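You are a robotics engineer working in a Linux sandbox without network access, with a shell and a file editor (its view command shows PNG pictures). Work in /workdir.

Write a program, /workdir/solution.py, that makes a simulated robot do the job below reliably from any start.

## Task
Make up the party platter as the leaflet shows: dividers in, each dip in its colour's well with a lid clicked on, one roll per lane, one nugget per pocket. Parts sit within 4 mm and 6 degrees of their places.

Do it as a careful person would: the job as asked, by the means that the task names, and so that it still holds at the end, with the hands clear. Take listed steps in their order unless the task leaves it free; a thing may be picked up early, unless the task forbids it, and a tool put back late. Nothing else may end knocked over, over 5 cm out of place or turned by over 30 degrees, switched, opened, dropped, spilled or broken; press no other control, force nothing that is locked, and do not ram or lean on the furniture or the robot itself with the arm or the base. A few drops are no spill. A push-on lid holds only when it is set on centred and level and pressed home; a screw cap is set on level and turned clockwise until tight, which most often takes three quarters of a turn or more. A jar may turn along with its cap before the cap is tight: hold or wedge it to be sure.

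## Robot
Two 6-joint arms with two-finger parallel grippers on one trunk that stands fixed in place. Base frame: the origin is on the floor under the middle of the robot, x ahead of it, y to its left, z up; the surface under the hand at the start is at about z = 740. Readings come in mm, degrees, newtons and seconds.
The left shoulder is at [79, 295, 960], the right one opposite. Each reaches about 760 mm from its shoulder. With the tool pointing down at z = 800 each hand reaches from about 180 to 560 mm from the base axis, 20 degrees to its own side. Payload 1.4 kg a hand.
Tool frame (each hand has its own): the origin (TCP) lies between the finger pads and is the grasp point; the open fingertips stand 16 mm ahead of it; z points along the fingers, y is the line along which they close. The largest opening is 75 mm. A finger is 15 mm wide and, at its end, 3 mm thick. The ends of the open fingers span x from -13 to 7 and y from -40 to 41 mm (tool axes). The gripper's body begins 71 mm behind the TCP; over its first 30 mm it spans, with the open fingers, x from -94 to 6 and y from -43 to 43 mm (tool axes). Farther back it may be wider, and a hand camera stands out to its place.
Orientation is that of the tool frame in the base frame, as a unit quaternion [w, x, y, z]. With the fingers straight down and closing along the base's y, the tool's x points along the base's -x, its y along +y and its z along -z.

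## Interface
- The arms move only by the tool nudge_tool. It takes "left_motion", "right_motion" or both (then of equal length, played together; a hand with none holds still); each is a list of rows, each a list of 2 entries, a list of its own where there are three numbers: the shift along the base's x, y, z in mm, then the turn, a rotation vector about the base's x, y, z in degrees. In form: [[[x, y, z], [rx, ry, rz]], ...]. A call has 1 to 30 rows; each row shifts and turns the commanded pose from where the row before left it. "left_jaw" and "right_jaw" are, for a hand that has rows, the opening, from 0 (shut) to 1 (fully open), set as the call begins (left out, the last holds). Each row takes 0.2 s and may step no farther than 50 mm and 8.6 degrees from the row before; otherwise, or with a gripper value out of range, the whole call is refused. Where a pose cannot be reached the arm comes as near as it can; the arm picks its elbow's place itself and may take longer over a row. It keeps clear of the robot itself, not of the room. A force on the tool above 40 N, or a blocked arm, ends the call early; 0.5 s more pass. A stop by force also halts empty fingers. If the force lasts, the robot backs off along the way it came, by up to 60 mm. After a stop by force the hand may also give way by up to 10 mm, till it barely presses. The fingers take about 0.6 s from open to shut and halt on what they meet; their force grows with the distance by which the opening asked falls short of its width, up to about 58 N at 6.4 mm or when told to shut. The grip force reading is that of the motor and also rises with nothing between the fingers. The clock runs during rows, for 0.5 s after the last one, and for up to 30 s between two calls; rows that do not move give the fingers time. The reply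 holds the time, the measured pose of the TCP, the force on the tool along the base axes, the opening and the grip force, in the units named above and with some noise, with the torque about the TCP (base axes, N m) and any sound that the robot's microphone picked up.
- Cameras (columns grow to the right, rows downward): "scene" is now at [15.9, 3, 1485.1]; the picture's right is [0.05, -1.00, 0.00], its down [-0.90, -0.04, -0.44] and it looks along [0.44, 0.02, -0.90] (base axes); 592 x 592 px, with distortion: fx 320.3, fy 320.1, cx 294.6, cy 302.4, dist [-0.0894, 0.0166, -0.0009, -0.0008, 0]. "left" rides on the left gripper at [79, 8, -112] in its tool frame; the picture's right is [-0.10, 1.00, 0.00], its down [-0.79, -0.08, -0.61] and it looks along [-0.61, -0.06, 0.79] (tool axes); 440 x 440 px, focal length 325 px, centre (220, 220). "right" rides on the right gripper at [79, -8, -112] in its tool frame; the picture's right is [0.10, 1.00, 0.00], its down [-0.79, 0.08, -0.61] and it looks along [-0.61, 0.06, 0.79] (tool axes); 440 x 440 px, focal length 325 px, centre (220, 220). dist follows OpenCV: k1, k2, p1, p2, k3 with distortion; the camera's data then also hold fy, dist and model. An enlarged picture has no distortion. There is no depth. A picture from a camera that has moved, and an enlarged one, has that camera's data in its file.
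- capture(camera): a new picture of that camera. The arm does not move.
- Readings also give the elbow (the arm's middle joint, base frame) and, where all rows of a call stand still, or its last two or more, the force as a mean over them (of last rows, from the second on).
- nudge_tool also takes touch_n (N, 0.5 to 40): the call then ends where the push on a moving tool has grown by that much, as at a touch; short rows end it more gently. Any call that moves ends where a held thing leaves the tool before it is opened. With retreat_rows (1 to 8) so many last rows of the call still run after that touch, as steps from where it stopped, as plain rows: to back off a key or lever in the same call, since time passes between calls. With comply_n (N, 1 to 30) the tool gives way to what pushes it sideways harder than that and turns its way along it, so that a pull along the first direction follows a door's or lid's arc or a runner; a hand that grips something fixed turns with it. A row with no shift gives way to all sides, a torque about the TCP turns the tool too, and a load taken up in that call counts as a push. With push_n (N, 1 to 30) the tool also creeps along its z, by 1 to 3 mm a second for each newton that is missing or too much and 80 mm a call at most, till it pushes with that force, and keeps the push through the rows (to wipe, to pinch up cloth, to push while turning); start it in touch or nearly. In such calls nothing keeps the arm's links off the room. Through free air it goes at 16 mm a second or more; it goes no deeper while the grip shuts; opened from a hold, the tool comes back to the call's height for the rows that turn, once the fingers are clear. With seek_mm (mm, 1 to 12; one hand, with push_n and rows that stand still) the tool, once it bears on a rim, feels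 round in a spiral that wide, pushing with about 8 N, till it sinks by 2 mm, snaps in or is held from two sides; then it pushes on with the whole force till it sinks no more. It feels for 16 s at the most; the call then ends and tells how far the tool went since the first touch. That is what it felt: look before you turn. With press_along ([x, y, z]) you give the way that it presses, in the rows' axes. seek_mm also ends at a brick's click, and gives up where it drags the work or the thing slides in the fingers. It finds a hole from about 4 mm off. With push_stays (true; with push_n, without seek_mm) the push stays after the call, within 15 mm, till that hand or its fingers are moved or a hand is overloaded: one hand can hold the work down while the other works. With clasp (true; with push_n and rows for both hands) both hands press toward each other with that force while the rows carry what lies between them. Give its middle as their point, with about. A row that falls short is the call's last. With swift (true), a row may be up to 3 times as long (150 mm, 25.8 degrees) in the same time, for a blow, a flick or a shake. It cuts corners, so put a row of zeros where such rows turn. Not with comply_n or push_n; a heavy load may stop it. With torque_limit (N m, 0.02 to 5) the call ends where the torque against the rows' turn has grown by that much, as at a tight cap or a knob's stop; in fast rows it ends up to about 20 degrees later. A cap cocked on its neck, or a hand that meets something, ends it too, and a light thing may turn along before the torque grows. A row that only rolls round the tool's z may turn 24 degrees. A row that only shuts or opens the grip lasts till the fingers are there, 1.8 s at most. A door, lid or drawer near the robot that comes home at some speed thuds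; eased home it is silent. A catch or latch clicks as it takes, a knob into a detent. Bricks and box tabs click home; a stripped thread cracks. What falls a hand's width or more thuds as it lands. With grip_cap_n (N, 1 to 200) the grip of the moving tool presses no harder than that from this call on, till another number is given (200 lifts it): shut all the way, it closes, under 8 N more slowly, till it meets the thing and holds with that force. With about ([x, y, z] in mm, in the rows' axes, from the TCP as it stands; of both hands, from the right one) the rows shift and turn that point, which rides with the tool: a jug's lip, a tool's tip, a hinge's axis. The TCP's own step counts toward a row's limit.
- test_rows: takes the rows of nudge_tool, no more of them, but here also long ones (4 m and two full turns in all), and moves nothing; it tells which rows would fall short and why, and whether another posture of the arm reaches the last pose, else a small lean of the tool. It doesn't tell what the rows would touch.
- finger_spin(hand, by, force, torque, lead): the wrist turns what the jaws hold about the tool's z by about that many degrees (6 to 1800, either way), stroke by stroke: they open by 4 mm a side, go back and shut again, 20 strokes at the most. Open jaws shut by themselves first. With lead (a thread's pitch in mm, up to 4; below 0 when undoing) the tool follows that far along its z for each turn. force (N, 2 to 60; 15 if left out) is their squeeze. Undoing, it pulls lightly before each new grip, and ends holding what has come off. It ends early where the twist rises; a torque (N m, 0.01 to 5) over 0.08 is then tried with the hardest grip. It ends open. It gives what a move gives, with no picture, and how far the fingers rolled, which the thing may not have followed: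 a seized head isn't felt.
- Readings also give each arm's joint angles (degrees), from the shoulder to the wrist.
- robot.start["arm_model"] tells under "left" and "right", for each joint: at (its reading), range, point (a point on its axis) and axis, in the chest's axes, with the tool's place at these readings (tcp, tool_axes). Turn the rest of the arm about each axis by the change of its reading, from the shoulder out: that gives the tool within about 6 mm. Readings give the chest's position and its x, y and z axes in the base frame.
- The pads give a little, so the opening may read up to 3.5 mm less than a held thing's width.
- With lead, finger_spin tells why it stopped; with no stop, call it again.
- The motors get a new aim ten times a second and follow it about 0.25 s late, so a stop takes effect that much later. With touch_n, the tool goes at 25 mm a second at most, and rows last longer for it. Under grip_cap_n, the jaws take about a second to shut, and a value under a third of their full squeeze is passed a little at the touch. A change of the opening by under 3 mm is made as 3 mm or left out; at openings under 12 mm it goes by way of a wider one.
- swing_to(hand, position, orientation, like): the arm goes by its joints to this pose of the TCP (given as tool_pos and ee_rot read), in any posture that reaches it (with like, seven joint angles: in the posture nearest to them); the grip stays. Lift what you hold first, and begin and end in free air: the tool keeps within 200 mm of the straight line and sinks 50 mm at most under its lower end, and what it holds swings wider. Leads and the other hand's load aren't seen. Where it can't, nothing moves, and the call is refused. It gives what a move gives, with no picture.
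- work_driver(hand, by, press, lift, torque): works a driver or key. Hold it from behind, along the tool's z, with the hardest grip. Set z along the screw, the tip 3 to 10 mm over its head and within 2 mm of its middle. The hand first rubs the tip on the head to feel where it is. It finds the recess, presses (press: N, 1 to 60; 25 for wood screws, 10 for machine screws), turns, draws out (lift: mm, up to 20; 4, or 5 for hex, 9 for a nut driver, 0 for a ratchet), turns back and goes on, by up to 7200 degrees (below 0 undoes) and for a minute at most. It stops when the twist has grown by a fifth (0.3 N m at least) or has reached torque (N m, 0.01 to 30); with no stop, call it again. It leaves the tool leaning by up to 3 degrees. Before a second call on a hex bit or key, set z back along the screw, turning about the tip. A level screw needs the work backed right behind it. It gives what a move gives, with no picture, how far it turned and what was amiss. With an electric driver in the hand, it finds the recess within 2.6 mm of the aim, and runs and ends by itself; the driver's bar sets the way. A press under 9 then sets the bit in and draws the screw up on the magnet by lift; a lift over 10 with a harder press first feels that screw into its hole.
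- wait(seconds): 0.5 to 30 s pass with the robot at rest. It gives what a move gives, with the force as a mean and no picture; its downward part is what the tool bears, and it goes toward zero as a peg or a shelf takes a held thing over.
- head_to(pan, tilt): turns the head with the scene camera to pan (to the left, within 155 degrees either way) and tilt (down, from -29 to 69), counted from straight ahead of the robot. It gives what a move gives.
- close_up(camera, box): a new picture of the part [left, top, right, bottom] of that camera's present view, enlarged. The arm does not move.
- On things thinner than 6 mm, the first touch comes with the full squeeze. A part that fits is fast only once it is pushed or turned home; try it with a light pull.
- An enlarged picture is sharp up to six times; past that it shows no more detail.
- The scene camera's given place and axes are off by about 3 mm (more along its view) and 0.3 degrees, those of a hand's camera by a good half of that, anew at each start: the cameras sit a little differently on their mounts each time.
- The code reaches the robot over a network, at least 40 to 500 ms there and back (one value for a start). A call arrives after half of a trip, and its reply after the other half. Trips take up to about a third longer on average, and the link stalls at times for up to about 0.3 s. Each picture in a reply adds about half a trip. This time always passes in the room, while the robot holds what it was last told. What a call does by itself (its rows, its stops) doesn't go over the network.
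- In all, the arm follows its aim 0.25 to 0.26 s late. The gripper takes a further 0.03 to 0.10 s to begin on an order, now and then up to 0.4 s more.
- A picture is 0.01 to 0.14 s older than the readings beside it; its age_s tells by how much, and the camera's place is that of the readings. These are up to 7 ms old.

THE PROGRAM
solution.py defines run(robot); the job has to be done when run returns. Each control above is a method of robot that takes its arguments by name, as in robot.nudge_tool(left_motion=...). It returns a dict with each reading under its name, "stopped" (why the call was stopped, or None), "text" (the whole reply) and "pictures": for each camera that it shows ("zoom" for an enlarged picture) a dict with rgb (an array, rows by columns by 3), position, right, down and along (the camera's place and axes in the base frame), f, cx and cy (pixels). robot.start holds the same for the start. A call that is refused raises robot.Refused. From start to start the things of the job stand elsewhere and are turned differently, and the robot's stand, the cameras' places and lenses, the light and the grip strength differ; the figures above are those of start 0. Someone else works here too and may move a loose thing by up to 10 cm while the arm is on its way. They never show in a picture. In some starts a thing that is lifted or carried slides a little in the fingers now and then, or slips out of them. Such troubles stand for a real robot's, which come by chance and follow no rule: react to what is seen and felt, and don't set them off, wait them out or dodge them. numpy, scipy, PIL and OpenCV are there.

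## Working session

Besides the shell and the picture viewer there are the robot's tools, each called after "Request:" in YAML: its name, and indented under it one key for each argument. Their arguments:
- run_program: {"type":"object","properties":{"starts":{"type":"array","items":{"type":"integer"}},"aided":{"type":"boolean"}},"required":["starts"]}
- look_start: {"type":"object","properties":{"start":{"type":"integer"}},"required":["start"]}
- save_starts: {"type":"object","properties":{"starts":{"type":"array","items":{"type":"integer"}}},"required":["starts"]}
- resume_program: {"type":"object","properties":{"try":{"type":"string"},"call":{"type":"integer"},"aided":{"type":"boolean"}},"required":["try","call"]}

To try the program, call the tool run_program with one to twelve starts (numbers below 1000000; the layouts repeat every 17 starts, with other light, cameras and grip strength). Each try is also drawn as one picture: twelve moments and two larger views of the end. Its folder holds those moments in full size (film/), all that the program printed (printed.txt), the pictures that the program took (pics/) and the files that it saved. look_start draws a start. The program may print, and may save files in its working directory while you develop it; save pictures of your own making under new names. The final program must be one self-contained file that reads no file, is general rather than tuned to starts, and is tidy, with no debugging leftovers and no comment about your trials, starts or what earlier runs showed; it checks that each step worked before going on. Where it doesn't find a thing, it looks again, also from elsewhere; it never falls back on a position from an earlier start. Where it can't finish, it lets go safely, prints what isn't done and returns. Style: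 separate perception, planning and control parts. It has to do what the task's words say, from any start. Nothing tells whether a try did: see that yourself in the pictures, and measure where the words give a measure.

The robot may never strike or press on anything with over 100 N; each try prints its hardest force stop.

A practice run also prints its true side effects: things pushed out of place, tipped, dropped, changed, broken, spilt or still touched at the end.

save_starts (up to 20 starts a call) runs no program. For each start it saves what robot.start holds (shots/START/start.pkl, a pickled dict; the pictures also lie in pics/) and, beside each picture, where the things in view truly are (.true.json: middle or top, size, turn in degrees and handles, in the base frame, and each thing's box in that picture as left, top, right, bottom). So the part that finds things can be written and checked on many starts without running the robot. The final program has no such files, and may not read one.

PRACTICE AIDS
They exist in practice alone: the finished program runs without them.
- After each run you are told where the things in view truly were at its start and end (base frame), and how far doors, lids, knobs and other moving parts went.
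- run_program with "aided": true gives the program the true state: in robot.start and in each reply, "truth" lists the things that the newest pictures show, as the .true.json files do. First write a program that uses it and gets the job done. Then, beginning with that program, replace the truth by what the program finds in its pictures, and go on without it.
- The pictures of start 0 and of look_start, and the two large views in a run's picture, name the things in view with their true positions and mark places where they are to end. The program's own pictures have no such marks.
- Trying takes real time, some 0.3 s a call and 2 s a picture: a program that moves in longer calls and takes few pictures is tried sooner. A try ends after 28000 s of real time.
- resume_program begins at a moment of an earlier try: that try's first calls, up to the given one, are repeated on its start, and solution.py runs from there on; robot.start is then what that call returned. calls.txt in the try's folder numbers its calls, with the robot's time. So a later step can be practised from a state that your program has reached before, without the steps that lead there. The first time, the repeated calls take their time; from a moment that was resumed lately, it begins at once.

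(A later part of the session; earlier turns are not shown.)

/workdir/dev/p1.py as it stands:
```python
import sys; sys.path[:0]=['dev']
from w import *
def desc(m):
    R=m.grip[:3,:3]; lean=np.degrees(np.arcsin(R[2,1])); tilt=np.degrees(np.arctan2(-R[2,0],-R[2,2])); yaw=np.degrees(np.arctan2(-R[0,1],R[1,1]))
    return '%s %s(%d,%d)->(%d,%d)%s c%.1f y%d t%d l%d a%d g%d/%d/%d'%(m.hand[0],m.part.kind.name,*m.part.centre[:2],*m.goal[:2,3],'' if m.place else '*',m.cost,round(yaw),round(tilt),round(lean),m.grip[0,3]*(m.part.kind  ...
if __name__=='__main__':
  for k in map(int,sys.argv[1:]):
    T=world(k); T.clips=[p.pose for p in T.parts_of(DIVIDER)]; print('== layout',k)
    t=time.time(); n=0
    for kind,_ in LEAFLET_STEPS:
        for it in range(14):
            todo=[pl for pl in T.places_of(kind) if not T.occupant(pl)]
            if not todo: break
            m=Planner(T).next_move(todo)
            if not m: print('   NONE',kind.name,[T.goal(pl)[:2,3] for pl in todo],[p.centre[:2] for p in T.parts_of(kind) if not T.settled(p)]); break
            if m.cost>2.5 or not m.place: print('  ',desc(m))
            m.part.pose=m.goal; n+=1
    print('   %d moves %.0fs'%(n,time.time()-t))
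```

```bash
cd /workdir; cat src/70_room* src/65_cameras* src/55_sight*; cat dev/s.sh dev/u.sh dev/ed.py dev/trace.py
```

```text
# ======================================================================================
# Planning: where a hand fits
# ======================================================================================

CARRY_HEIGHT = TABLE + 60      # above everything that lies on the table
HALF_TABLE = 640.0             # the hands stay within this much to either side of the middle between the boards


def finger_points(shut, opened):
    """Points on both fingers, from the pads at one opening to the backs at a wider one."""
    points = []
    for z in (16, 13, 9, 4, -2, -9, -17, -26, -38, -52, -66):
        back = np.interp(z, (-70, -25, 2, 14, 16), (-70, -42, -16, -7, -4))
        front = np.interp(z, (11, 16), (8, 5))
        thickness = np.interp(z, (-66, -53, -30, -5, 11, 16), (24, 22, 13, 4.6, 3, 2))
        xs = np.linspace(back, front, 5)
        points += [(x, side * y, z) for x in xs for side in (-1, 1) for y in (shut / 2 + 1, opened / 2 + thickness)]
    return np.array(points)


CAMERA_POINTS = np.vstack([lathe((15, -21), (26, -5), (24, 12)), [(0, 0, -26)]])[:, ::-1] * [-1, 1, 1] + [86, 0, -129]
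BODY_POINTS = np.vstack([surface((-98, -52, -104), (10, 52, -68), 14), CAMERA_POINTS,
                         lathe((38, -125), (55, -150), (75, -175), (70, -220)) - [WRIST_TO_TCP[0], 0, 0]])


def hand_points(shut, opened):
    return np.vstack([finger_points(shut, opened), BODY_POINTS])


def guarded_points(gap):
    """The edges of the boxes around a hand that the robot keeps clear of its own body."""
    boxes = [((-9, 7), gap / 2 + 3.3, (-20, 16)), ((-52, 6.5), gap / 2 + 13.8, (-51, -22)),
             ((-85, 6), gap / 2 + 24, (-68, -51)), ((-94, 6), 43, (-101, -71))]
    edges = [combinations(xs, (-y, y), np.linspace(*zs, 7)).T for xs, y, zs in boxes]
    return np.vstack(edges + [CAMERA_POINTS])


def strain(model, tools, gap):
    """How awkward some tool poses are for an arm; infinite where it cannot take them."""
    q = model.rough_joints(tools)
    slack = np.nan_to_num(np.minimum(q - JOINT_LOW, JOINT_HIGH - q), nan=-1)
    stretch = 6 * ramp(np.nan_to_num(q[..., 2]), 62, JOINT_LOW[2]) ** 2
    cost = np.where(slack.min(-1) > 0, (ramp(slack, 14, 0) ** 2).sum(-1) + stretch, np.inf)
    near = np.isfinite(cost) & (tools[..., 0, 3] < PLATE_HIGH[0] + 200)
    points = apply(forward(model.hand, q[near]), guarded_points(gap))
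    from_plate = np.linalg.norm(np.maximum(np.maximum(PLATE_LOW - points, points - PLATE_HIGH), 0), axis=-1)
    from_arm = np.linalg.norm((points - shoulder(model.hand))[..., :2], axis=-1) - 62
    room = np.minimum(from_plate, from_arm).min(-1, initial=np.inf)
    cost[near] += np.where(room > 7.5, ramp(room, 20, 7.5) ** 2, np.inf)
    return cost


class Room:
    """A map of how high things reach, in cells of one mm."""
    LOW, HIGH = np.array([60, -760]), np.array([1000, 760])

    def __init__(self, table, without=None):
        self.cells = np.full(self.HIGH - self.LOW, TABLE, np.float32)
        self.widened = {}
        for board in table.boards:
            self.add(apply(board, box((*-BOARD_HALF, 0), (*BOARD_HALF, BOARD))))
        middle = np.mean([board[1, 3] for board in table.boards])
        for side in (-1, 1):
            self.fence(middle + side * HALF_TABLE, side)
        for clip in table.clips:
            self.add(apply(clip, CLIP_RAIL))
        self.add_relief(table.platter, block([*PLATTER_HALF, 0]), platter_relief)
        self.add_relief(table.leaflet, LEAFLET, lambda points: np.interp(points[..., 0], *LEAFLET[:3, ::2].T, 0, 0)
                        * (abs(points[..., 1]) < LEAFLET[:, 1].max()))
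        for part in table.parts:
            if part is not without:
                self.add(part.corners)

    def window(self, points):
        low, high = (np.clip(v[:2], self.LOW, self.HIGH).astype(int) for v in (points.min(0) - 2, points.max(0) + 3))
        (a, b), (c, d) = low - self.LOW, high - self.LOW
        return self.cells[a:c, b:d], low, high

    def add(self, corners):
        cells, low, _ = self.window(corners)
        if cells.size:
            body = np.zeros(cells.shape, np.float32)
            outline = cv2.convexHull((corners[:, 1::-1] - low[::-1]).astype(np.float32))[:, 0]
            fill(body, outline, float(corners[:, 2].max()))
            np.maximum(cells, body, out=cells)

    def fence(self, y, side):
        """Bars everything to one side of a line."""
        self.cells[:, (np.arange(self.LOW[1], self.HIGH[1]) - y) * side > 0] = 2 * TABLE

    def add_relief(self, pose, corners, relief):
        cells, low, high = self.window(apply(pose, corners))
        points = apply(inverse(pose), ground_grid(low + 0.5, high, TABLE, 1))
        np.maximum(cells, TABLE + relief(points).astype(np.float32), out=cells)

    def height(self, points, margin):
        """The highest thing within a margin of each point."""
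        if margin not in self.widened:
            disc = cv2.getStructuringElement(cv2.MORPH_ELLIPSE if margin < 6 else cv2.MORPH_RECT, (2 * margin + 1,) * 2)
            self.widened[margin] = cv2.dilate(self.cells, disc)
        at = (np.clip(points[..., :2], self.LOW, self.HIGH - 1) - self.LOW).astype(int)
        return self.widened[margin][at[..., 0], at[..., 1]]

    def clearance(self, poses, points, margin):
        """How far a body stays above everything, at each of some poses."""
        points = apply(poses, points)
        return (points[..., 2] - self.height(points, margin)).min(-1)


def way_out(tool):
    """The line along which open fingers come and go: upward, clear of the plate, and along their pads."""
    closing = tool[..., :3, 1]
    wish = UP + [0.6, 0, 0] * ramp(apply(tool, [[0, 0, FINGER_TIP]])[..., 0] - PLATE_HIGH[0], 45, 20)
    return unit(wish - closing * (closing * wish).sum(-1, keepdims=True))


def hovering(tool, foot):
    """The pose on the way out at which a part's foot has risen to the carrying height."""
    way = way_out(tool)
    return shifted(tool, way * np.maximum(CARRY_HEIGHT - foot, 30) / way[..., 2:])


def route(model, room, start, end, points, gap):
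    """Joint angles that lead from one posture to another with the hand's points in free air."""
    ends = model.rough_pose(np.array([start, end]))
    count = int(max(norm(difference(*ends)[:3]) / 22, abs(end - start).max() / 5)) + 3
    t = np.linspace(0, 1, count)[:, None]
    direct = model.rough_pose(start + (end - start) * t)
    lowest = apply(direct, points)[..., 2].min(1, keepdims=True)
    floor, bulge = min(lowest[0, 0], lowest[-1, 0]), np.minimum(1.4 * np.sin(np.pi * t), 1)
    inward = (shoulder(model.hand) + [290, 0, 0] - direct[:, :3, 3]) * [1, 1, 0]
    for rise, pull in ((0, 0), (0, 0.15), (35, 0), (35, 0.3), (90, 0), (90, 0.4), (90, 0.8), (160, 0.8)):
        tools = shifted(direct, UP * np.maximum(floor + rise * bulge - lowest, 0) + pull * bulge * inward)
        if np.isfinite(strain(model, tools[1:-1], gap)).all():
            clearance = room.clearance(tools, points, 12)
            if clearance.min() >= min(6, clearance[0], clearance[-1]):
                return model.rough_joints(tools)[1:]
    return None


def lookout(model, room, target, yaw, tilt=0.0, distance=280.0):
    """A tool pose, as near to the wish as may be, from which the hand's camera sees a point past the fingers."""
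    turn, nod, lean, farther = combinations(range(-60, 61, 10), range(-40, 31, 10), (-20, 0, 20), (-0.25, 0, 0.25, 0.5))
    R = pointing(yaw + turn, tilt + nod, lean)
    ahead = model.mount[:3, 3] + np.outer(distance * (1 + farther), model.mount[:3, :3] @ [0, -0.17, 1])
    tools = frame(target - (R @ ahead[..., None])[..., 0], R)
    cost = (turn / 30) ** 2 + (nod / 25) ** 2 + (lean / 20) ** 2 + (farther / 0.25) ** 2 + 2 * strain(model, tools, FULL_GAP)
    points = hand_points(FULL_GAP, FULL_GAP)
    cost[(room.clearance(tools, points, 25) < 20) | (apply(tools, points)[..., 2].min(1) < CARRY_HEIGHT)] = np.inf
    return tools[cost.argmin()] if np.isfinite(cost.min()) else None


class Cameras:
    """Takes pictures, and marks in each what the robot and the leaflet cover."""

    def __init__(self, robot, arms, table):
        self.robot, self.arms, self.table = robot, arms, table
        self.whole_scene = None

    def view(self, camera, picture):
        view = View(picture, self.table.calibration.camera(camera, stated_pose(picture)), camera)
        for arm in self.arms.values():
            if arm.hand == camera:
                view.cover_hand(view.pose @ inverse(arm.model.mount), arm.gap)
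            else:
                view.cover_arm(arm.hand, arm.joints + arm.model.offsets)
        view.cover(view.covered, box(PLATE_LOW, PLATE_HIGH), 3)
        view.covered_by_robot = view.covered.copy()
        if self.table.leaflet is not None:
            view.cover(view.covered, apply(self.table.leaflet, LEAFLET), 4)
        return view

    def capture(self, camera):
        return self.view(camera, self.robot.capture(camera=camera)["pictures"][camera])

    def overview(self):
        self.whole_scene = self.capture("scene")
        return self.whole_scene

    def close_up(self, points):
        uv = self.whole_scene.project(points)
        size = np.array(self.whole_scene.covered.shape[::-1]) - 1
        half = min(np.ptp(uv, axis=0).max(), size.min()) / 2
        middle = np.clip((uv.min(0) + uv.max(0)) / 2, half, size - half)
        reply = self.robot.close_up(camera="scene", box=[int(v) for v in (*(middle - half), *(middle + half))])
        return self.view("scene", reply["pictures"]["zoom"])

    def platter(self):
        return self.close_up(apply(self.table.platter, box((-135, -180, 15), (135, 180, 15))))

    def sides(self):
        y = self.table.platter[1, 3]
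        return [self.close_up(box((160, y + side * 150, TABLE), (far, y + side * 560, TABLE)))
                for side, far in ((1, 820), (-1, 700))]


# ======================================================================================
# Perception: the parts, the boards and the leaflet
# ======================================================================================

def hue(view):
    return wrap(cv2.cvtColor(smooth(view.rgb, 0.8), cv2.COLOR_RGB2HSV)[..., 0] - 20) + 20


def golden(view):
    return ramp(view.layer(hue), 14, 20) * ramp(view.layer(hue), 43, 38)


def crust(view):
    return ramp(view.layer(colourfulness), 0.36, 0.48) * golden(view)


def sauce(view):
    return ramp(view.layer(colourfulness), 0.32, 0.46) * (1 - golden(view)) * (view.layer(hue) < 75)


def browning(view):
    rgb = smooth(view.rgb, 0.8)
    return (rgb[..., 0] - rgb[..., 2]) / (rgb.max(2) + 12)


def greenness(view):
    rgb = smooth(view.rgb, 0.7)
    return rgb[..., 1] - np.maximum(rgb[..., 0], rgb[..., 2])


def bright_green(view):
    """Brightest on a divider's top edge; its faces are darker, or mirror what is near."""
    return np.maximum(view.layer(greenness), 0) * smooth(view.rgb[..., 1], 0.7) / 150


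def green(view):
    """Even all over a divider, so that it falls off at its outline."""
    return ramp(view.layer(greenness) / (smooth(view.rgb[..., 1], 0.7) + 25), 0.03, 0.2)


def whiteness(view):
    return np.log(smooth(view.rgb.min(2), 0.6) + 20)


def hue_at(view, points):
    """The hue of the colourful ones among some points."""
    uv = view.project(points)[None]
    weight = sample(view.layer(colourfulness), uv)[0] ** 4 * view.clear(uv[0]) + 1e-9
    at = np.clip(uv[0], 0, np.array(view.covered.shape[::-1]) - 1).astype(int)
    return float(np.angle(weight @ np.exp(1j * DEG * view.layer(hue)[at[:, 1], at[:, 0]])) / DEG)


def ring_edges(view, pose, radius, z, side, layer, least):
    ring = circle(60)
    points, outward = apply(pose, ring * radius + UP * z), ring @ pose[:3, :3].T
    return Edges(points, across(view, points, np.cross(pose[:3, 2], outward), outward * side), layer, least)


def divider_edges(view, pose):
    """The stripe of the top edge, and the outline of the ends: upright from the side, else a corner."""
    (length, width, height), (along, sideways, upward) = DIVIDER_RIDGE, pose[:3, :3].T
    ridge = apply(pose, np.linspace((4 - length, 0, height), (length - 4, 0, height), 40))
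    m = across(view, ridge, along, sideways)
    stripe = width * (m @ sideways) * view.focal[0] / np.maximum(view.local(ridge)[:, 2], 20)
    edges, eye = [Edges(ridge, m, bright_green, 2, stripe, swells=False)], apply(inverse(pose), view.eye)
    for x in (-length, length):
        near = -1 if eye[0] / x > 1 else 1
        if abs(eye[1]) > 0.4 * eye[2]:
            tangent, end = upward, [(x, near * width * np.sign(eye[1]), z) for z in (-4.5, -1.5, 1.5, 4.5)]
        else:
            tangent, end = sideways, [(x, y, height if near > 0 else -DIVIDER.half[2]) for y in (-0.5, 0.5)]
        end = apply(pose, end)
        edges.append(Edges(end, across(view, end, tangent, along * x), green, 0.1, weight=2.0, farther=2.0))
    return edges


def cup_edges(view, pose):
    """The border of the sauce or of the lip in front of it, the pale lip's outline, and a lifted cup's foot."""
    border, lip = (ring_edges(view, pose, radius, z, 1, colourfulness, 0.04)
                   for radius, z in ((SAUCE_RADIUS, SAUCE_LEVEL), (CUP_LIP[0], CUP.half[2])))
    hidden = ((border.points - lip.points) * lip.outward).sum(1) > 0
    border.points[hidden] = lip.points[hidden]
    edges = [border, replace(ring_edges(view, pose, CUP_LIP[1], CUP.half[2], 1, whiteness, 0.08), sure=False)]
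    if pose[2, 3] > TABLE + 2 * RIM_TOP:
        points, outward = silhouette(view, apply(pose, CUP.hull), 1.5)
        low = apply(inverse(pose), points)[:, 2] < 4
        edges.append(Edges(points[low], outward[low], redness_of_light, 10, sure=False))
    return edges


def part_edges(view, kind, pose):
    if kind is DIVIDER:
        return divider_edges(view, pose)
    if kind is LID:
        return [ring_edges(view, pose, radius, LID.half[2], side, whiteness, 0.03)
                for radius, side in ((LID.half[0], 1), (LID_INNER, -1))]
    if kind is CUP:
        return cup_edges(view, pose)
    outline = NUGGET_OUTLINE if kind is NUGGET else kind.hull
    return [Edges(*silhouette(view, apply(pose, outline), 2.0), browning, 0.04)]


# How far a part may lie from where it is expected in the hand, along the tool's axes.
IN_HAND = {DIVIDER: spread([3, 1, 1.5], [1, 2, 1]), CUP: spread([3, 1.5, 1.5], [2, 4, 2]), LID: spread([3, 1.5, 1], [2, 3, 2]),
           ROLL: spread([4, 1.5, 1.5], [1.2, 1.2, 3]), NUGGET: spread([4, 2, 1.5], [4, 4, 8])}


def squashed(kind, direction, amount):
    """A soft kind as it looks when it has been squeezed along a direction."""
    across_grip = kind.hull @ direction
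    share = amount / np.ptp(across_grip)
    return replace(kind, hull=(kind.hull - np.outer(across_grip, direction) * share) * [1 + share / 4, 1, 1])


def divider_slide(views, pose):
    """How far along its length a divider seems to lie from a pose that is right in all else."""
    along, slides = np.arange(-220, 221, 4), np.arange(-100, 101, 4)
    points, votes = apply(pose, np.outer(along, [1, 0, 0]) + UP * 8), np.zeros(len(along))
    for view, covered in views:
        uv = view.project(points)
        votes += (sample(view.layer(green), uv[None])[0] - 0.5) * (view.clear(uv, covered) & (view.local(points)[:, 2] > 20))
    return slides[np.argmax((abs(along - slides[:, None]) <= DIVIDER.half[0]) @ votes - abs(slides) / 40)]


def fit_part(kind, views, expected, doubt, start=None, reach=5.0):
    """views: pairs of a view and the mask of what hides the part in it."""
    noise, swell = (0.8, 0.7) if kind.food else (0.45, 2.0 if kind is DIVIDER else 1e-3)
    reaches = np.geomspace(reach, 2.5 * noise, 4)

    def edges_at(pose):
        return [(view, edges, covered) for view, covered in views for edges in part_edges(view, kind, pose)]

    fit = fit_pose(edges_at, expected, doubt, reaches, noise, start, swell)
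    if kind is DIVIDER and abs(slide := divider_slide(views, fit.pose)) > 6:
        start = shifted(fit.pose, slide * fit.pose[:3, 0])
        along = start[:3, 0] * ((start - expected)[:3, 3] @ start[:3, 0])
        slid = fit_pose(edges_at, shifted(expected, along), doubt, reaches, noise, start, swell)
        return max(fit, slid, key=lambda fit: fit.share)
    return fit


def table_grid(z, step):
    return ground_grid((130, -680), (860, 680), z, step)


def search_dividers(view, covered):
    grid = table_grid(TABLE + BOARD + DIVIDER.half[2], 2)
    top, seen = view.flatten(view.layer(greenness) / (view.rgb[..., 1] + 25), grid, covered)
    count, labels = cv2.connectedComponents(((top > 0.08) & seen).astype(np.uint8))
    found = []
    for points in (grid[labels == k] for k in range(1, count)):
        if len(points) > 120:
            spreads, axes = np.linalg.eigh(np.cov(points[:, :2].T))
            length = np.sqrt(3 * spreads[1]) / DIVIDER.half[0]
            yaw = wrap(np.arctan2(axes[1, 1], axes[0, 1]) / DEG, 180)
            found.append((min(length, 1 / length), frame(points.mean(0), rz(yaw))))
    return found


def search_parts(view, kind, covered):
    """Rough poses at which parts of a kind may lie, each with a score up to about one."""
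    def bands(points):
        radius = np.linalg.norm(points, axis=-1)
        if kind is LID:
            off = abs(radius - (LID.half[0] + LID_INNER) / 2)
            return off < 1.3, (off > 2.5) & (off < 5)
        outside = radius - SAUCE_RADIUS if kind is CUP else outside_box(points, kind.half, 6 if kind is ROLL else 15)
        return outside < -2, (outside > 3) & (outside < 9)

    if kind is DIVIDER:
        return search_dividers(view, covered)
    image, level, step = {LID: (4 * view.layer(whiteness), LID.half[2], 1), CUP: (1.4 * view.layer(sauce), SAUCE_LEVEL, 2)
                          }.get(kind, (view.layer(crust), 0, 2))
    yaws = [0] if kind.round else np.arange(0, 180, 6 if kind is ROLL else 15)
    grid = table_grid(TABLE + BOARD + kind.half[2] + level, step)
    found = search_shape(view, image, grid, bands, kind.half[0] + 10, yaws, kind.count + 6, 1.7 * kind.half[1], covered)
    return [(score, shifted(pose, -UP * level)) for score, pose in found]


#!/bin/bash
# short view of a run's trace: moves and anything unusual
grep -v "^  seen\|^  shut\|^  push 12\|^  held\|^  down.*] $\|look" runs/$1*/out.txt | sed 's/ERR.*//' | cut -c1-${2:-150} | awk '/MOVE/{printf "\n%s",$0; next} /^  put/{printf " => %s %s", $(NF-1), $NF; next} /push.*snap/{printf " snap"; next} {printf "\n%s",$0}'; echo
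#!/bin/bash
# only the unusual moves of a run
dev/s.sh $1 ${2:-150} | grep -v "tips up.*\] *$" | awk '/MOVE/ && !/\*/ { c=$6; sub(/c/,"",c); if ($0 ~ /=>/ && $(NF-1-($NF=="snap"))+0<2.8 && $(NF-($NF=="snap"))+0<4) next } /tips up.*=>/ {if ($(NF-1-($NF=="snap"))+0<2.8 && $(NF-($NF=="snap"))+0<4) next} {print}'
def sub(f,a,b,c=1):
    import glob
    f=glob.glob('/workdir/src/%s*'%f)[0] if '/' not in f else f
    s=open(f).read(); assert a in s,(f,a); open(f,'w').write(s.replace(a,b,c))

# ---- development tracing
import time as _t, traceback as _tb
def _desc(m):
    R=m.grip[:3,:3]; lean=np.degrees(np.arcsin(R[2,1])); tilt=np.degrees(np.arctan2(-R[2,0],-R[2,2])); yaw=np.degrees(np.arctan2(-R[0,1],R[1,1]))
    return '%s %s(%d,%d)->(%d,%d)%s c%.1f y%d t%d l%d a%d g%d/%d/%d'%(m.hand[0],m.part.kind.name,*m.part.centre[:2],*m.goal[:2,3],'' if m.place else '*',m.cost,round(yaw),round(tilt),round(lean),m.grip[0,3]*(m.part.kind in(ROLL,DIVIDER)),m.width,m.pick_gap,m.release_gap)
def _wrap(cls,name,before=None,after=None):
    f=getattr(cls,name)
    def g(*a,**k):
        c=before(*a,**k) if before else None
        o=f(*a,**k)
        if after: after(o,c,*a,**k)
        return o
    setattr(cls,name,g)
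_S={'lag':[],'fits':[],'n':0}
def _n(): return '#%d'%(len(_S['log'].log)-1)
def _tr(part):
    L=_S['log'].log; tr=next((o['truth'] for _,_,o in L[::-1][:3] if o.get('truth')),None)
    if not tr: return ''
    c=[t for t in tr if part.kind.name in t['name'] and norm(np.array(t['centre'])-part.centre)<25]
    if not c: return ''
    t=min(c,key=lambda t:norm(np.array(t['centre'])-part.centre))
    return 'ERR %s yaw %.0f tilt %s'%(part.centre-t['centre'],0 if part.kind.round else wrap(heading(part.pose)-t['yaw']-90*(part.kind is DIVIDER),180),t['tilt'])
def _ap(o,c,s,m): say('  seen',_n(),difference(m.part.pose,c),_S['fit'],_tr(m.part))
def _ab(s,m): say(_n(),'t%d'%s.arms[m.hand].reply['t'],'MOVE',_desc(m)); return m.part.pose
_wrap(Hands,'approach',_ab,_ap)
_fp=fit_part
def fit_part(kind,views,expected,doubt,start=None,reach=5.0):
    f=_fp(kind,views,expected,doubt,start,reach); _S['lastfit']=(kind.name,f.matched,f.visible); return f
def _loc(o,c,s,part,views,reach=6,likely=None):
    if reach==9 or _S.get('want') is part: _S['fit']=(o.matched,o.visible)
_wrap(Table,'locate',None,_loc)
def _si(o,c,s,v): say('  sight',_n(),v.camera,o,_S['pf'],difference(v.pose,c)[:3]) if not o or _S.get('v') else None
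_pf=fit_platter
def fit_platter(*a,**k): f=_pf(*a,**k); _S['pf']=(f.matched,f.visible); return f
_wrap(Table,'sight',lambda s,v:v.pose,_si)
_wrap(Hands,'weigh_up_load',lambda s,p:s.load.held,lambda o,c,s,p:say('  held',_n(),difference(s.load.held,c),_S['lastfit'],'platter',_S.get('pf'),_tr(s.load.move.part)))
def _cd(s,*a): _S['cd']=len(_S['log'].log)
_wrap(Arm,'come_down',_cd,lambda o,c,s,goal,*a:say('  down',_n(),len(_S['log'].log)-_S['cd'],'miss',difference(s.pose,goal),'' if o else 'JAM'))
_wrap(Arm,'shut',None,lambda o,c,s,force:say('  shut',s.gap,s.reply[s.hand+'_finger_force']))
_wrap(Arm,'set_gap',None,lambda o,c,s,gap:say('  gap short',_n(),gap,s.gap) if abs(gap-s.gap)>2 else None)
_wrap(Hands,'clear_tips',lambda s,arm,*a:(arm.pose,_n()),lambda o,c,s,arm,*a:say('  tips up',_n(),difference(arm.pose,c[0])[:3]) if _n()!=c[1] else None)
def print(*a,**k):
    import builtins
    if not str(a[0]).startswith('Trying'): builtins.print(*a,**k)
_wrap(Arm,'push_down',lambda s,f,**k:s.pose,lambda o,c,s,f,**k:say('  push',f,s.reply.get('heard'),difference(s.pose,c),s.reply[s.hand+'_contact_force'],s.reply['stopped'] or '',s.reply['text'].split('head pan')[1][20:] if k else ''))
def _cp(o,c,s,m): say('  put',_n(),_S['fit'],difference(m.part.pose,s.table.goal(m.place) if m.place else m.goal)[:3],np.array(s.table.miss(m.part,m.place)) if m.place else '',_tr(m.part)); _S['want']=0
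_wrap(Hands,'check_put',lambda s,m:_S.update(want=m.part),_cp)
_wrap(Job,'recover',lambda s,e:say(_n(),'SETBACK',e,_S.get('fit')))
_wrap(Job,'survey',None,lambda o,c,s:say(_n(),'survey',[len(s.table.parts_of(k)) for k,_ in LEAFLET_STEPS]))
_wrap(Hands,'look_at',None,lambda o,c,s,arm,t,*a:say(_n(),'look',arm.hand,t,bool(o)) if not o or _S.get('ready') else None)
def _rd(o,c,s): _S['ready']=1; say('ready',[len(s.table.parts_of(k)) for k,_ in LEAFLET_STEPS],'platter',s.calibration.state[30:],'offsets',s.calibration.state[9:12],s.calibration.state[21:24])
_wrap(Job,'get_ready',None,_rd)
_wrap(Table,'review',None,lambda o,c,s,v,p:say('  gone',_n(),[(q.kind.name,q.centre) for q in o]) if o else None)
def _fo(o,c,s,path,speed,gap=None,rest=2): _S['lag'].append((s.hand,c[0],np.array(path),s.joints,c[1],s.lead,speed,len(_S['log'].log)-1))
_wrap(Arm,'follow',lambda s,*a,**k:(s.joints,s.lead),_fo)
def _se(o,c,s,*a,**k):
    x={k:v for k,v in s.reply.items() if k.split('_')[0].split()[0] not in('left','right','chest','head','t','text','truth','pictures') and v}
    if x: say('  reply',_n(),x)
_wrap(Arm,'send',None,_se)
def _cv(o,c,s,camera,picture): _S.setdefault('views',[]).append((len(_S['log'].log)-1,camera,s.table.calibration.state.copy(),s.table.calibration.covariance.copy(),[(p.kind.name,p.pose,p.hue) for p in s.table.parts],{h:a.reply for h,a in s.arms.items()}))
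_wrap(Cameras,'view',None,_cv)
def _rp(s):
    T=s.table; _S['world']=(T.boards,T.leaflet,T.clips,[p.hue for p in T.places])
    say('END',_n(),'t',s.arms['left'].reply['t'],[(pl.kind.name[0],*np.round(T.miss(T.occupant(pl),pl),1).tolist()) if T.occupant(pl) else None for pl in T.places]); say('platter',s.calibration.state[30:])
_wrap(Job,'report',_rp)
_wrap(Job,'__init__',None,lambda o,c,s,r:_S.update(job=s))
_run=run
def run(robot):
    robot=_S['log']=Log(robot); t0=_t.time()
    try: _run(robot)
    except Exception: say(_tb.format_exc()); print('CRASH',_tb.format_exc()[-600:])
    finally:
        T=_S['job'].table; say('real %.0f s'%(_t.time()-t0)); robot.save(); _pk.dump({'lag':_S['lag'],'views':_S.get('views'),'world':(T.boards,T.leaflet,T.clips,[p.hue for p in T.places])},open('dev.pkl','wb'))
```

```bash
cd /workdir; cat dev/r.py dev/v.py | head -70; dev/u.sh 025_startg 140 | head -40; ls runs | tail -12
```

```text
import sys; sys.path[:0]=['/workdir/dev','/workdir']
from w import *
class FakeRobot:
    def __init__(s,start): s.start=start
class Run:
    def __init__(s,name):
        import glob; d=glob.glob('/workdir/runs/%s*'%name)[0]; s.dir=d
        s.log=pickle.load(open(d+'/log.pkl','rb')); s.dev=pickle.load(open(d+'/dev.pkl','rb')); s.views={v[0]:v for v in s.dev['views']}
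    def at(s,n):
        _,cam,st,cov,parts,replies=s.views[n]
        c=Calibration(); c.state=st.copy(); c.covariance=cov.copy(); T=Table(c); T.boards,T.leaflet,T.clips,hues=s.dev['world']
        T.parts=[Part(KINDS[k],p,h) for k,p,h in parts]
        for p,h in zip(T.places,hues): p.hue=h
        arms={h:Arm(FakeRobot(replies[h]),h,c) for h in SIDE}
        pics=s.log[n][2]['pictures']; pic=pics['zoom'] if 'zoom' in pics else pics[cam]
        return T,Cameras(None,arms,T).view(cam,pic),arms
def crop(v,centre,edges,mask=None,r=42,size=300,reach=1.2,img=None,gain=1):
    u=v.project(centre); s=v.scale(centre)*r; k=size/(2*s)
    img=v.rgb if img is None else img
    M=np.array([[k,0,size/2-k*(u[0]-.5)],[0,k,size/2-k*(u[1]-.5)]]); im=(cv2.warpAffine(img.astype(np.float32),M,(size,size),flags=cv2.INTER_CUBIC)*gain).clip(0,255).astype(np.uint8).copy()
    if im.ndim==2: im=np.dstack([im]*3).copy()
    for e in edges:
        if not len(e.points): continue
        o,vis,f=find_edges(v,e,reach,mask); uv=(v.project(e.points)-u)*k+size/2
        for a,b,c,d in zip(uv,o,vis,f): cv2.circle(im,tuple(int(x) for x in a),1,(0,255,0) if d and abs(b)<.9 else (255,0,0) if c else (0,0,255),-1)
    return im
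def nearest(T,xy,kind=None): return min([p for p in T.parts if kind in(None,p.kind)],key=lambda p:norm(p.centre[:2]-xy))
from r import *
# python3 v.py RUN kind n n n ... : crops of the highest/nearest part of a kind with its model
R=Run(sys.argv[1]); kind=KINDS[sys.argv[2]]; ims=[]
for a in sys.argv[3:]:
    n,*xy=map(int,a.split(',')); n=min(k for k in R.views if k>=n); T,v,arms=R.at(n); ok=T.sight(v)
    p=nearest(T,np.array(xy),kind) if xy else max(T.parts_of(kind),key=lambda p:p.centre[2])
    ims.append(crop(v,p.centre,part_edges(v,kind,p.pose),T.hiding(v,p),max(kind.half[0]*1.25,60),360)); cv2.putText(ims[-1],'%d %s'%(n,v.camera),(5,20),0,.6,(255,255,0),2)
mont(ims,min(len(ims),5),'a')

#32 survey [2, 3, 3, 5, 5]
ready [2, 3, 3, 6, 6] platter [ 376.1   30.2    2.1] offsets [-3.1 -1.6 -0.5] [-1.3  0.2  3.7]
#34 t70 MOVE r divider(281,-357)->(374,72) c0.5 y0 t10 l0 a-16 g4/19/14
  down #59 6 miss [ 3.6  3.2 21.8  0.6 -1.0  0.1] JAM
  down #71 8 miss [ 5.2  3.4 17.4  0.5 -1.6  0.1] JAM
  down #85 9 miss [ 4.4  2.0 18.1  0.4 -1.1 -0.1] JAM
  down #97 7 miss [ 3.7  2.2 18.0  0.7 -1.1 -0.2] JAM
  down #108 7 miss [ 3.5  2.3 18.5  0.4 -1.0 -0.2] JAM
  down #121 8 miss [ 4.6  3.1 17.6  0.7 -1.2 -0.1] JAM
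#123 SETBACK the divider does not go in (33, 35)
  gone #131 [('roll', array([ 176.3,  452.3,  758.6]))]
#131 survey [2, 3, 3, 5, 6]
  down #143 6 miss [ 2.8  2.8 21.8  0.5 -0.9 -0.1] JAM
  down #154 6 miss [ 2.6  2.1 21.6  0.1 -0.9 -0.0] JAM
  down #165 6 miss [ 3.6  3.0 21.4  0.9 -1.0  0.0] JAM
  down #176 6 miss [ 3.1  3.3 21.8  0.7 -1.0  0.0] JAM
  down #187 6 miss [ 3.8  3.1 21.5  0.7 -1.0 -0.1] JAM
  down #202 10 miss [ 3.3  2.7 20.8  0.4 -1.0 -0.0] JAM
#204 SETBACK the divider does not go in (33, 35)
#212 survey [2, 3, 3, 5, 6]
  down #226 8 miss [ 4.0  3.6 21.7  0.8 -1.2 -0.1] JAM
  down #236 6 miss [ 4.4  2.8 22.4  0.6 -1.0 -0.3] JAM
  down #248 7 miss [ 3.4  3.4 22.8  0.6 -0.8  0.0] JAM
  down #264 11 miss [ 2.2  2.1 21.6  0.6 -0.7 -0.0] JAM
  down #276 7 miss [ 4.6  2.9 17.8  0.8 -1.5 -0.1] JAM
  down #288 7 miss [ 2.7  0.5 17.3  0.1 -0.9 -0.1] JAM
#290 SETBACK the divider does not go in (33, 35)
#298 survey [2, 3, 3, 5, 6]
  down #311 10 miss [ 3.2 -0.7 12.6  0.1 -0.3 -0.1] JAM
  push 9 None [-1.0  0.7 -0.3 -0.0 -3.4  0.5] [1.5, 0.1, 11.7]  
  down #325 10 miss [ 1.1 -1.2 11.4  0.2  0.1 -0.1] JAM
  push 9 None [ -2.5   0.6 -10.5  -0.7  -3.2   0.3] [-0.6, -1.1, -0.9] stopped in row 10 (right hand): it sank and bears again, or is held f => 437.7 0.6]
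#329 t622 MOVE r divider(332,-399)->(374,72) c0.8 y0 t15 l0 a-17 g4/19/14
  down #356 9 miss [-0.3 -0.3 23.0  0.0  0.2 -0.1] JAM => 0.6 0.4]
#378 t702 MOVE r divider(279,-354)->(377,-12) c0.6 y0 t0 l0 a0 g4/19/14
  down #403 6 miss [ 3.4  2.2 22.0  0.5 -0.9  0.0] JAM
  down #414 6 miss [ 2.4  1.5 21.5  0.5 -0.8 -0.3] JAM
  down #424 6 miss [ 3.0  1.9 22.5  0.2 -0.7 -0.1] JAM
  down #435 6 miss [ 3.3  0.5 21.0  0.1 -0.9 -0.1] JAM
024_start0
024_start1
024_start3
024_start4
025_start0
025_start1
025_start2
025_start5
025_start6
025_start9
025_startb
025_startg
```

```bash
cd /workdir; grep -n "gone" runs/025_start[0-9bg]*/out.txt | grep -v startg | cut -c1-190 | head -40; grep -n "gone" runs/025_startg*/out.txt | cut -c1-150| head -12
```

```text
runs/025_start0/out.txt:150:  gone #644 [('roll', array([ 233.1,  403.7,  758.4]))]
runs/025_start0/out.txt:156:  gone #664 [('roll', array([ 237.2,  399.1,  758.5]))]
runs/025_start1/out.txt:183:  gone #644 [('nugget', array([ 695.9,  241.4,  750.9]))]
runs/025_start1/out.txt:188:  gone #664 [('nugget', array([ 689.2,  248.6,  750.9]))]
runs/025_start1/out.txt:193:  gone #683 [('nugget', array([ 663.9,  251.3,  750.9]))]
runs/025_start1/out.txt:199:  gone #702 [('nugget', array([ 676.3,  244.6,  750.9]))]
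runs/025_start9/out.txt:116:  gone #618 [('dip', array([ 517.7, -247.7,  764.3]))]
runs/025_start9/out.txt:290:  gone #1213 [('nugget', array([ 704.5,  246.4,  750.9]))]
runs/025_startb/out.txt:73:  gone #394 [('dip', array([ 342.8, -247.5,  764.4]))]
21:  gone #131 [('roll', array([ 176.3,  452.3,  758.6]))]
298:  gone #1503 [('divider', array([377.4, -12.9, 765.4]))]
374:  gone #1767 [('divider', array([377.7, -12.0, 765.4]))]
```

```bash
cd /workdir; sed -n 140,165p runs/025_start0/out.txt | cut -c1-170; echo; sed -n 176,206p runs/025_start1/out.txt | cut -c1-170; echo; sed -n 108,122p runs/025_start9/out.txt | cut -c1-170; echo;  sed -n 64,78p runs/025_startb/out.txt | cut -c1-170
```

```text
#603 t1206 MOVE l roll(239,395)->(289,90) c1.0 y180 t0 l0 a0 g28/43/33
  seen #605 [-1.1  1.4  0.7  1.2  1.4  0.5] (117, 122) ERR [-0.8  4.2 -0.1] yaw -0 tilt 0
  down #613 8 miss [ 0.3  0.6  0.9  0.1 -0.0 -0.1] 
  shut 23.8 5.0
  held #617 [-2.3  0.8 -0.3 -0.1  0.1 -1.2] ('roll', 53, 54) platter (39, 40) ERR [-0.2  1.1  1.0] yaw 1 tilt 3
  down #624 7 miss [ 0.4 -0.1  0.8 -0.1 -0.0 -0.0] 
  put #627 (105, 120) [-1.5 -1.9 -0.2] [ 2.4  2.5] ERR [-1.5 -0.2 -0.7] yaw 0 tilt 0
#627 t1253 MOVE l roll(177,403)->(237,403)* c5.3 y180 t0 l-46 a0 g0/0/0
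  seen #629 [ 1.2  0.7  0.2  1.2 -0.3  0.4] (122, 125) ERR [ 1.3  4.2 -1.6] yaw 1 tilt 2
  down #637 8 miss [ 0.3  0.1  0.5 -0.1 -0.1 -0.0] 
  gone #644 [('roll', array([ 233.1,  403.7,  758.4]))]
#644 survey [2, 3, 3, 5, 6]
#646 look left [ 195.0  366.4  755.0] True
#646 t1302 MOVE l roll(181,401)->(241,398)* c4.0 y180 t0 l-46 a0 g0/0/0
  seen #648 [ 2.2  1.5  0.2 -2.7  0.1  0.8] (122, 124) ERR [ 1.5  3.2 -1.5] yaw 0 tilt 0
  down #656 8 miss [ 0.4  0.0  0.1 -0.1  0.1  0.2] 
  gone #664 [('roll', array([ 237.2,  399.1,  758.5]))]
#664 survey [2, 3, 3, 6, 6]
#664 t1345 MOVE l roll(199,397)->(250,90) c7.0 y0 t0 l12 a14 g28/43/33
  seen #666 [ 0.8  2.5 -1.1  2.5 -0.5  0.3] (126, 128) ERR [-1.0  0.5 -1.6] yaw -0 tilt 2
  down #674 8 miss [ 0.6  0.8 -0.4  0.1  0.1  0.2] 
  shut 21.8 6.1
  held #679 [-0.6 -0.1 -0.6 -0.0 -0.2 -0.8] ('roll', 73, 78) platter (48, 54) ERR [-0.5 -1.2  0.1] yaw 1 tilt 3
  down #686 7 miss [-0.4  0.7  0.2  0.4  0.2  0.1] 
  tips up #687 [ 0.3  0.1  2.7]
  put #690 (119, 128) [ 0.5  2.1 -0.0] [ 2.1  0.8] ERR [-0.5  0.7 -0.5] yaw -0 tilt 1

#616 t1388 MOVE r nugget(484,-153)->(486,-149) c4.2 y0 t10 l0 a0 g35/41/45
  seen #618 [   1.8    1.7    0.1   -0.4    1.3 -170.9] (70, 70) ERR [-0.3 -0.7  0.1] yaw -1 tilt 0
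#618 t1392 MOVE r nugget(408,-91)->(408,-92) c1.7 y0 t0 l0 a0 g35/45/45
  seen #620 [ 0.1  0.7  0.1  0.1  0.2  0.6] (70, 71) ERR [-0.0 -0.2  0.1] yaw -1 tilt 0
#620 t1381 MOVE l nugget(749,225)->(692,242)* c3.2 y15 t15 l-56 a0 g0/0/0
  seen #624 [-4.9 -0.6  0.1  0.4  0.1 -3.3] (55, 68) ERR [-8.3 -1.0 -0.1] yaw -5 tilt 0
  down #635 11 miss [-0.0 -0.0  0.4 -0.1  0.1 -0.2] 
  gone #644 [('nugget', array([ 695.9,  241.4,  750.9]))]
#644 survey [2, 3, 3, 6, 6]
#644 t1472 MOVE l nugget(741,228)->(685,249)* c1.6 y-165 t0 l56 a0 g0/0/0
  seen #647 [-3.3  4.1 -0.1  0.6 -0.2  1.6] (64, 70) ERR [-6.8  3.5 -0.1] yaw 1 tilt 0
  down #656 9 miss [-0.4 -0.2 -0.1  0.2  0.1 -0.0] 
  gone #664 [('nugget', array([ 689.2,  248.6,  750.9]))]
#664 survey [2, 3, 3, 6, 6]
#664 t1536 MOVE l nugget(717,235)->(659,252)* c0.9 y-165 t0 l51 a0 g0/0/0
  seen #667 [-2.1  4.2 -0.1  0.5  0.2  2.3] (67, 70) ERR [-5.4  3.0 -0.1] yaw 2 tilt 0
  down #675 8 miss [ 1.1 -0.7 -0.8 -0.1  0.1 -0.2] 
  gone #683 [('nugget', array([ 663.9,  251.3,  750.9]))]
#683 survey [2, 3, 3, 6, 6]
#683 t1597 MOVE l nugget(678,243)->(330,-92) c8.8 y-60 t42 l0 a0 g50/65/55
  seen #686 [-2.1  1.0 -0.1  0.6 -0.0 -0.0] (59, 70) ERR [-5.7 -0.4 -0.1] yaw -0 tilt 0
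  down #694 8 miss [-0.6 -0.3  1.3 -0.2  0.1  0.1] 
#696 SETBACK the left arm was stopped: stopped in row 4 (left hand): the held thing left the tool; the commanded pose is now the measured one (59, 70)
  gone #702 [('nugget', array([ 676.3,  244.6,  750.9]))]
#702 survey [2, 3, 3, 6, 6]
#702 t1639 MOVE l nugget(697,246)->(325,225)* c9.8 y0 t46 l-7 a0 g35/50/44
  seen #705 [-0.3  0.8 -0.1  0.0  0.2  0.3] (60, 64) ERR [-3.7 -0.8 -0.1] yaw 2 tilt 0
  down #712 7 miss [-0.8 -1.2 -1.3  0.2  0.1 -0.1] 
  tips up #713 [ 1.3 -0.0  1.6]
  shut 33.1 6.6
  held #718 [ 0.2  0.2  0.6 -0.9  3.6  0.5] ('nugget', 17, 22) platter (266, 282) ERR [-1.4  2.2 -1.0] yaw 3 tilt 1

  held #590 [ 2.0 -1.4  0.1  0.3  0.2  0.2] ('dip', 112, 113) platter (95, 98) 
  down #597 7 miss [-0.9 -0.3  1.2  0.0  0.1 -0.1] 
  put #600 (81, 85) [-1.0 -0.3  0.1] [ 1.0  0.4] 
#600 t1277 MOVE r dip(518,-247)->(400,-15) c0.1 y-90 t0 l0 a0 g51/66/60
  seen #603 [-0.3 -0.6  0.4  0.9  2.2  0.2] (46, 49) 
  down #611 8 miss [ 0.8  0.6  0.4  0.3 -0.2  0.1] 
  shut 0.0 0.1
#613 SETBACK the fingers missed the dip (46, 49)
  gone #618 [('dip', array([ 517.7, -247.7,  764.3]))]
#618 survey [2, 3, 3, 6, 6]
#618 t1320 MOVE r dip(443,-263)->(400,-15) c0.1 y90 t0 l0 a0 g51/66/60
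  seen #621 [-0.5  1.3  0.2  2.4  1.3 -0.0] (102, 112) 
  down #629 8 miss [-0.1 -0.5  0.7  0.0 -0.2 -0.0] 
  shut 49.8 11.5
  held #633 [ 1.9 -0.4 -1.0 -0.5  0.9 -0.2] ('dip', 117, 117) platter (170, 173) 

#362 t663 MOVE r dip(577,-344)->(385,-7) c2.0 y0 t35 l0 a0 g51/66/60
  seen #365 [-2.4  0.0  1.0  2.4  3.8 -0.4] (59, 60) 
  down #374 9 miss [ 0.6  0.2  0.7  0.0 -0.2  0.1] 
  shut 49.6 12.7
  held #378 [-0.3  0.8  1.3 -0.2  0.4  0.0] ('dip', 91, 99) platter (157, 159) 
  down #385 7 miss [-1.0  0.1 -0.2 -0.1  0.3 -0.1] 
  put #388 (86, 94) [-1.1 -0.4 -0.2] [ 1.2  0.2] 
#388 t717 MOVE r dip(342,-247)->(307,-8) c0.0 y0 t0 l0 a0 g51/66/60
#390 SETBACK the dip is not where it was (8, 64)
  gone #394 [('dip', array([ 342.8, -247.5,  764.4]))]
#394 survey [2, 3, 3, 6, 6]
#394 t728 MOVE r dip(320,-266)->(307,-8) c0.0 y90 t0 l0 a0 g51/66/60
  seen #397 [-1.2  0.5  0.0  1.0 -1.5 -0.2] (102, 102) ERR [-0.6  1.0  0.0] yaw 0 tilt 0
  down #405 8 miss [-0.6 -0.1  0.2  0.1  0.2  0.1] 
  shut 49.6 12.5
```

```bash
cd /workdir; cat dev/l.py | head -20; python3 dev/l.py 025_start0 635 641 | cut -c1-220; python3 dev/l.py 025_start1 633 638 | cut -c1-220;  python3 dev/l.py 025_start1 674 678 | cut -c1-220
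```

```text
import sys,pickle,glob,numpy as np
log=pickle.load(open(glob.glob('/workdir/runs/%s*'%sys.argv[1])[0]+'/log.pkl','rb'))
for n in range(int(sys.argv[2]),int(sys.argv[3])+1):
    c,k,o=log[n]; h='left' if 'left_motion' in k else 'right'
    tr=[(t['centre'],t['yaw'],t['tilt']) for t in o.get('truth',[]) if len(sys.argv)>4 and sys.argv[4] in t['name']][:3]
    if c=='nudge_tool': print(n,h[0],len(k[h+'_motion']),{a:(round(b,2) if isinstance(b,float) else b) for a,b in k.items() if 'motion' not in a},o['t'],o[h+'_tool_pos'],o[h+'_contact_force'],o[h+'_finger_gap'],o[h+'_finger_force'],o.get('heard') or '',(o['stopped'] or '')[:70],tr or '')
    else: print(n,c,k.get('camera'),tr or '')
635 l 4 {} 1272.4 [175.5, 406.5, 786.7] [0.2, -0.6, 1.1] 0.0 0.0   
636 l 4 {} 1273.8 [172.6, 406.6, 783.4] [1.1, 0.8, -0.4] 0.0 0.1   
637 l 4 {} 1275.1 [170.0, 406.0, 781.9] [0.5, 0.0, 0.7] 0.0 0.0   
638 l 30 {} 1281.7 [224.5, 405.5, 781.4] [-0.9, 0.4, 1.1] 0.0 0.0   
639 l 3 {} 1282.9 [226.4, 404.7, 781.2] [-1.8, 0.4, 1.3] 0.0 0.1   
640 l 29 {} 1289.2 [281.1, 404.2, 834.6] [-0.5, -0.2, 0.1] 0.0 0.0   
641 l 28 {} 1295.4 [266.2, 461.4, 1044.3] [0.2, -0.7, -1.0] 0.0 0.0   
633 l 9 {} 1436.9 [755.8, 222.2, 769.4] [-2.8, 0.3, 1.3] 0.0 7.9   
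634 l 9 {} 1439.4 [760.2, 220.4, 765.9] [-4.5, -0.3, 0.8] 0.0 7.9   
635 l 8 {} 1441.7 [763.4, 220.1, 765.9] [-3.7, 0.5, 1.7] 0.0 7.2   
636 l 30 {} 1448.4 [742.1, 226.3, 764.9] [3.8, -0.8, -0.7] 0.0 7.7   
637 l 30 {} 1455.1 [709.1, 235.2, 762.3] [1.9, -0.7, -1.2] 0.0 7.5   
638 l 1 {} 1456.0 [709.1, 235.2, 762.3] [2.9, -1.7, -1.4] 0.0 7.3   
674 l 7 {} 1567.3 [738.2, 235.9, 760.1] [-2.7, -0.3, 1.4] 0.0 7.9   
675 l 7 {} 1569.4 [743.3, 235.0, 758.2] [-3.3, -0.4, 1.9] 0.0 8.1   
676 l 30 {} 1576.1 [718.4, 240.1, 760.5] [10.2, -1.2, -3.8] 0.0 7.5   
677 l 27 {} 1582.2 [690.9, 246.5, 761.9] [2.9, -0.2, -0.4] 0.0 7.6   
678 l 30 {} 1588.9 [626.0, 261.3, 810.0] [2.0, 0.4, -1.3] 0.0 8.0   
```

```bash
cd /workdir; cat dev/p5.py; dev/u.sh 025_start5 150 | sed -n 1,60p | grep -n -i "nugget\|SETB" | head -30
```

```text
from p1 import *
for k in range(17):
    T=world(k); T.clips=[p.pose for p in T.parts_of(DIVIDER)]
    for kind in (ROLL,NUGGET):
        ps=sorted(T.parts_of(kind),key=lambda p:p.centre[0])
        for p in ps[:1]+ps[-1:]:
            if 215<p.centre[0]<570: continue
            keep=T.parts; T.parts=[q for q in keep if q is p or not q.kind.food or q.kind is NUGGET and kind is ROLL]
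            P=Planner(T); c=min(P.picks(p,p.pose,'left',t)[1].min(initial=np.inf) for t in zip(P.TIERS,P.TIERS[1:]))
            t=time.time(); m=P.rake(p) if c>6 else None
            print(k,kind.name,p.centre[:2],'pick %.1f'%c,desc(m) if m else '','%.1fs'%(time.time()-t) if m else '',T.calibration.arm('left').rough_joints(p.pose@m.grip).round() if m else '')
            T.parts=keep
24:#517 t1103 MOVE l nugget(470,346)->(421,-86) c2.9 y0 t30 l0 a0 g35/51/45
25:#544 t1160 MOVE l nugget(363,307)->(343,-87) c1.8 y0 t10 l0 a0 g35/51/45
26:#572 t1218 MOVE l nugget(305,296)->(265,-89) c1.1 y180 t0 l0 a0 g35/51/45
27:#600 t1276 MOVE l nugget(247,302)->(419,-28) c2.1 y180 t10 l0 a0 g35/51/45
28:#650 t1386 MOVE l nugget(561,336)->(536,390)* c9.4 y-135 t15 l-51 a0 g0/0/0
29:#653 t1398 MOVE l nugget(562,335)->(263,-30) c10.2 y-90 t0 l-14 a0 g47/63/53
30:#667 SETBACK the left arm was stopped: stopped in row 4 (left hand): the held thing left the tool; the commanded pose is now the measured one (51, 59)
32:#680 t1460 MOVE l nugget(566,334)->(539,387)* c10.0 y-135 t15 l-51 a0 g0/0/0
33:#682 t1466 MOVE l nugget(568,331)->(264,-31) c11.8 y-90 t0 l-14 a0 g47/53/53
34:#698 SETBACK the fingers missed the nugget (51, 51)
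36:#703 t1515 MOVE l nugget(567,333)->(541,388)* c11.1 y-135 t15 l-56 a0 g0/0/0
37:#705 t1523 MOVE l nugget(577,328)->(325,275)* c14.9 y-90 t-10 l-14 a0 g47/57/57
38:#720 SETBACK the fingers missed the nugget (44, 44)
40:#725 t1573 MOVE l nugget(576,331)->(264,-31) c11.8 y-90 t0 l-14 a0 g47/53/53
41:#730 t1592 MOVE l nugget(580,328)->(375,275)* c15.5 y135 t52 l0 a0 g48/57/57 => 3.2 -0.2]
42:#758 t1659 MOVE l nugget(373,278)->(264,-31) c1.9 y180 t-10 l0 a0 g35/51/41
```

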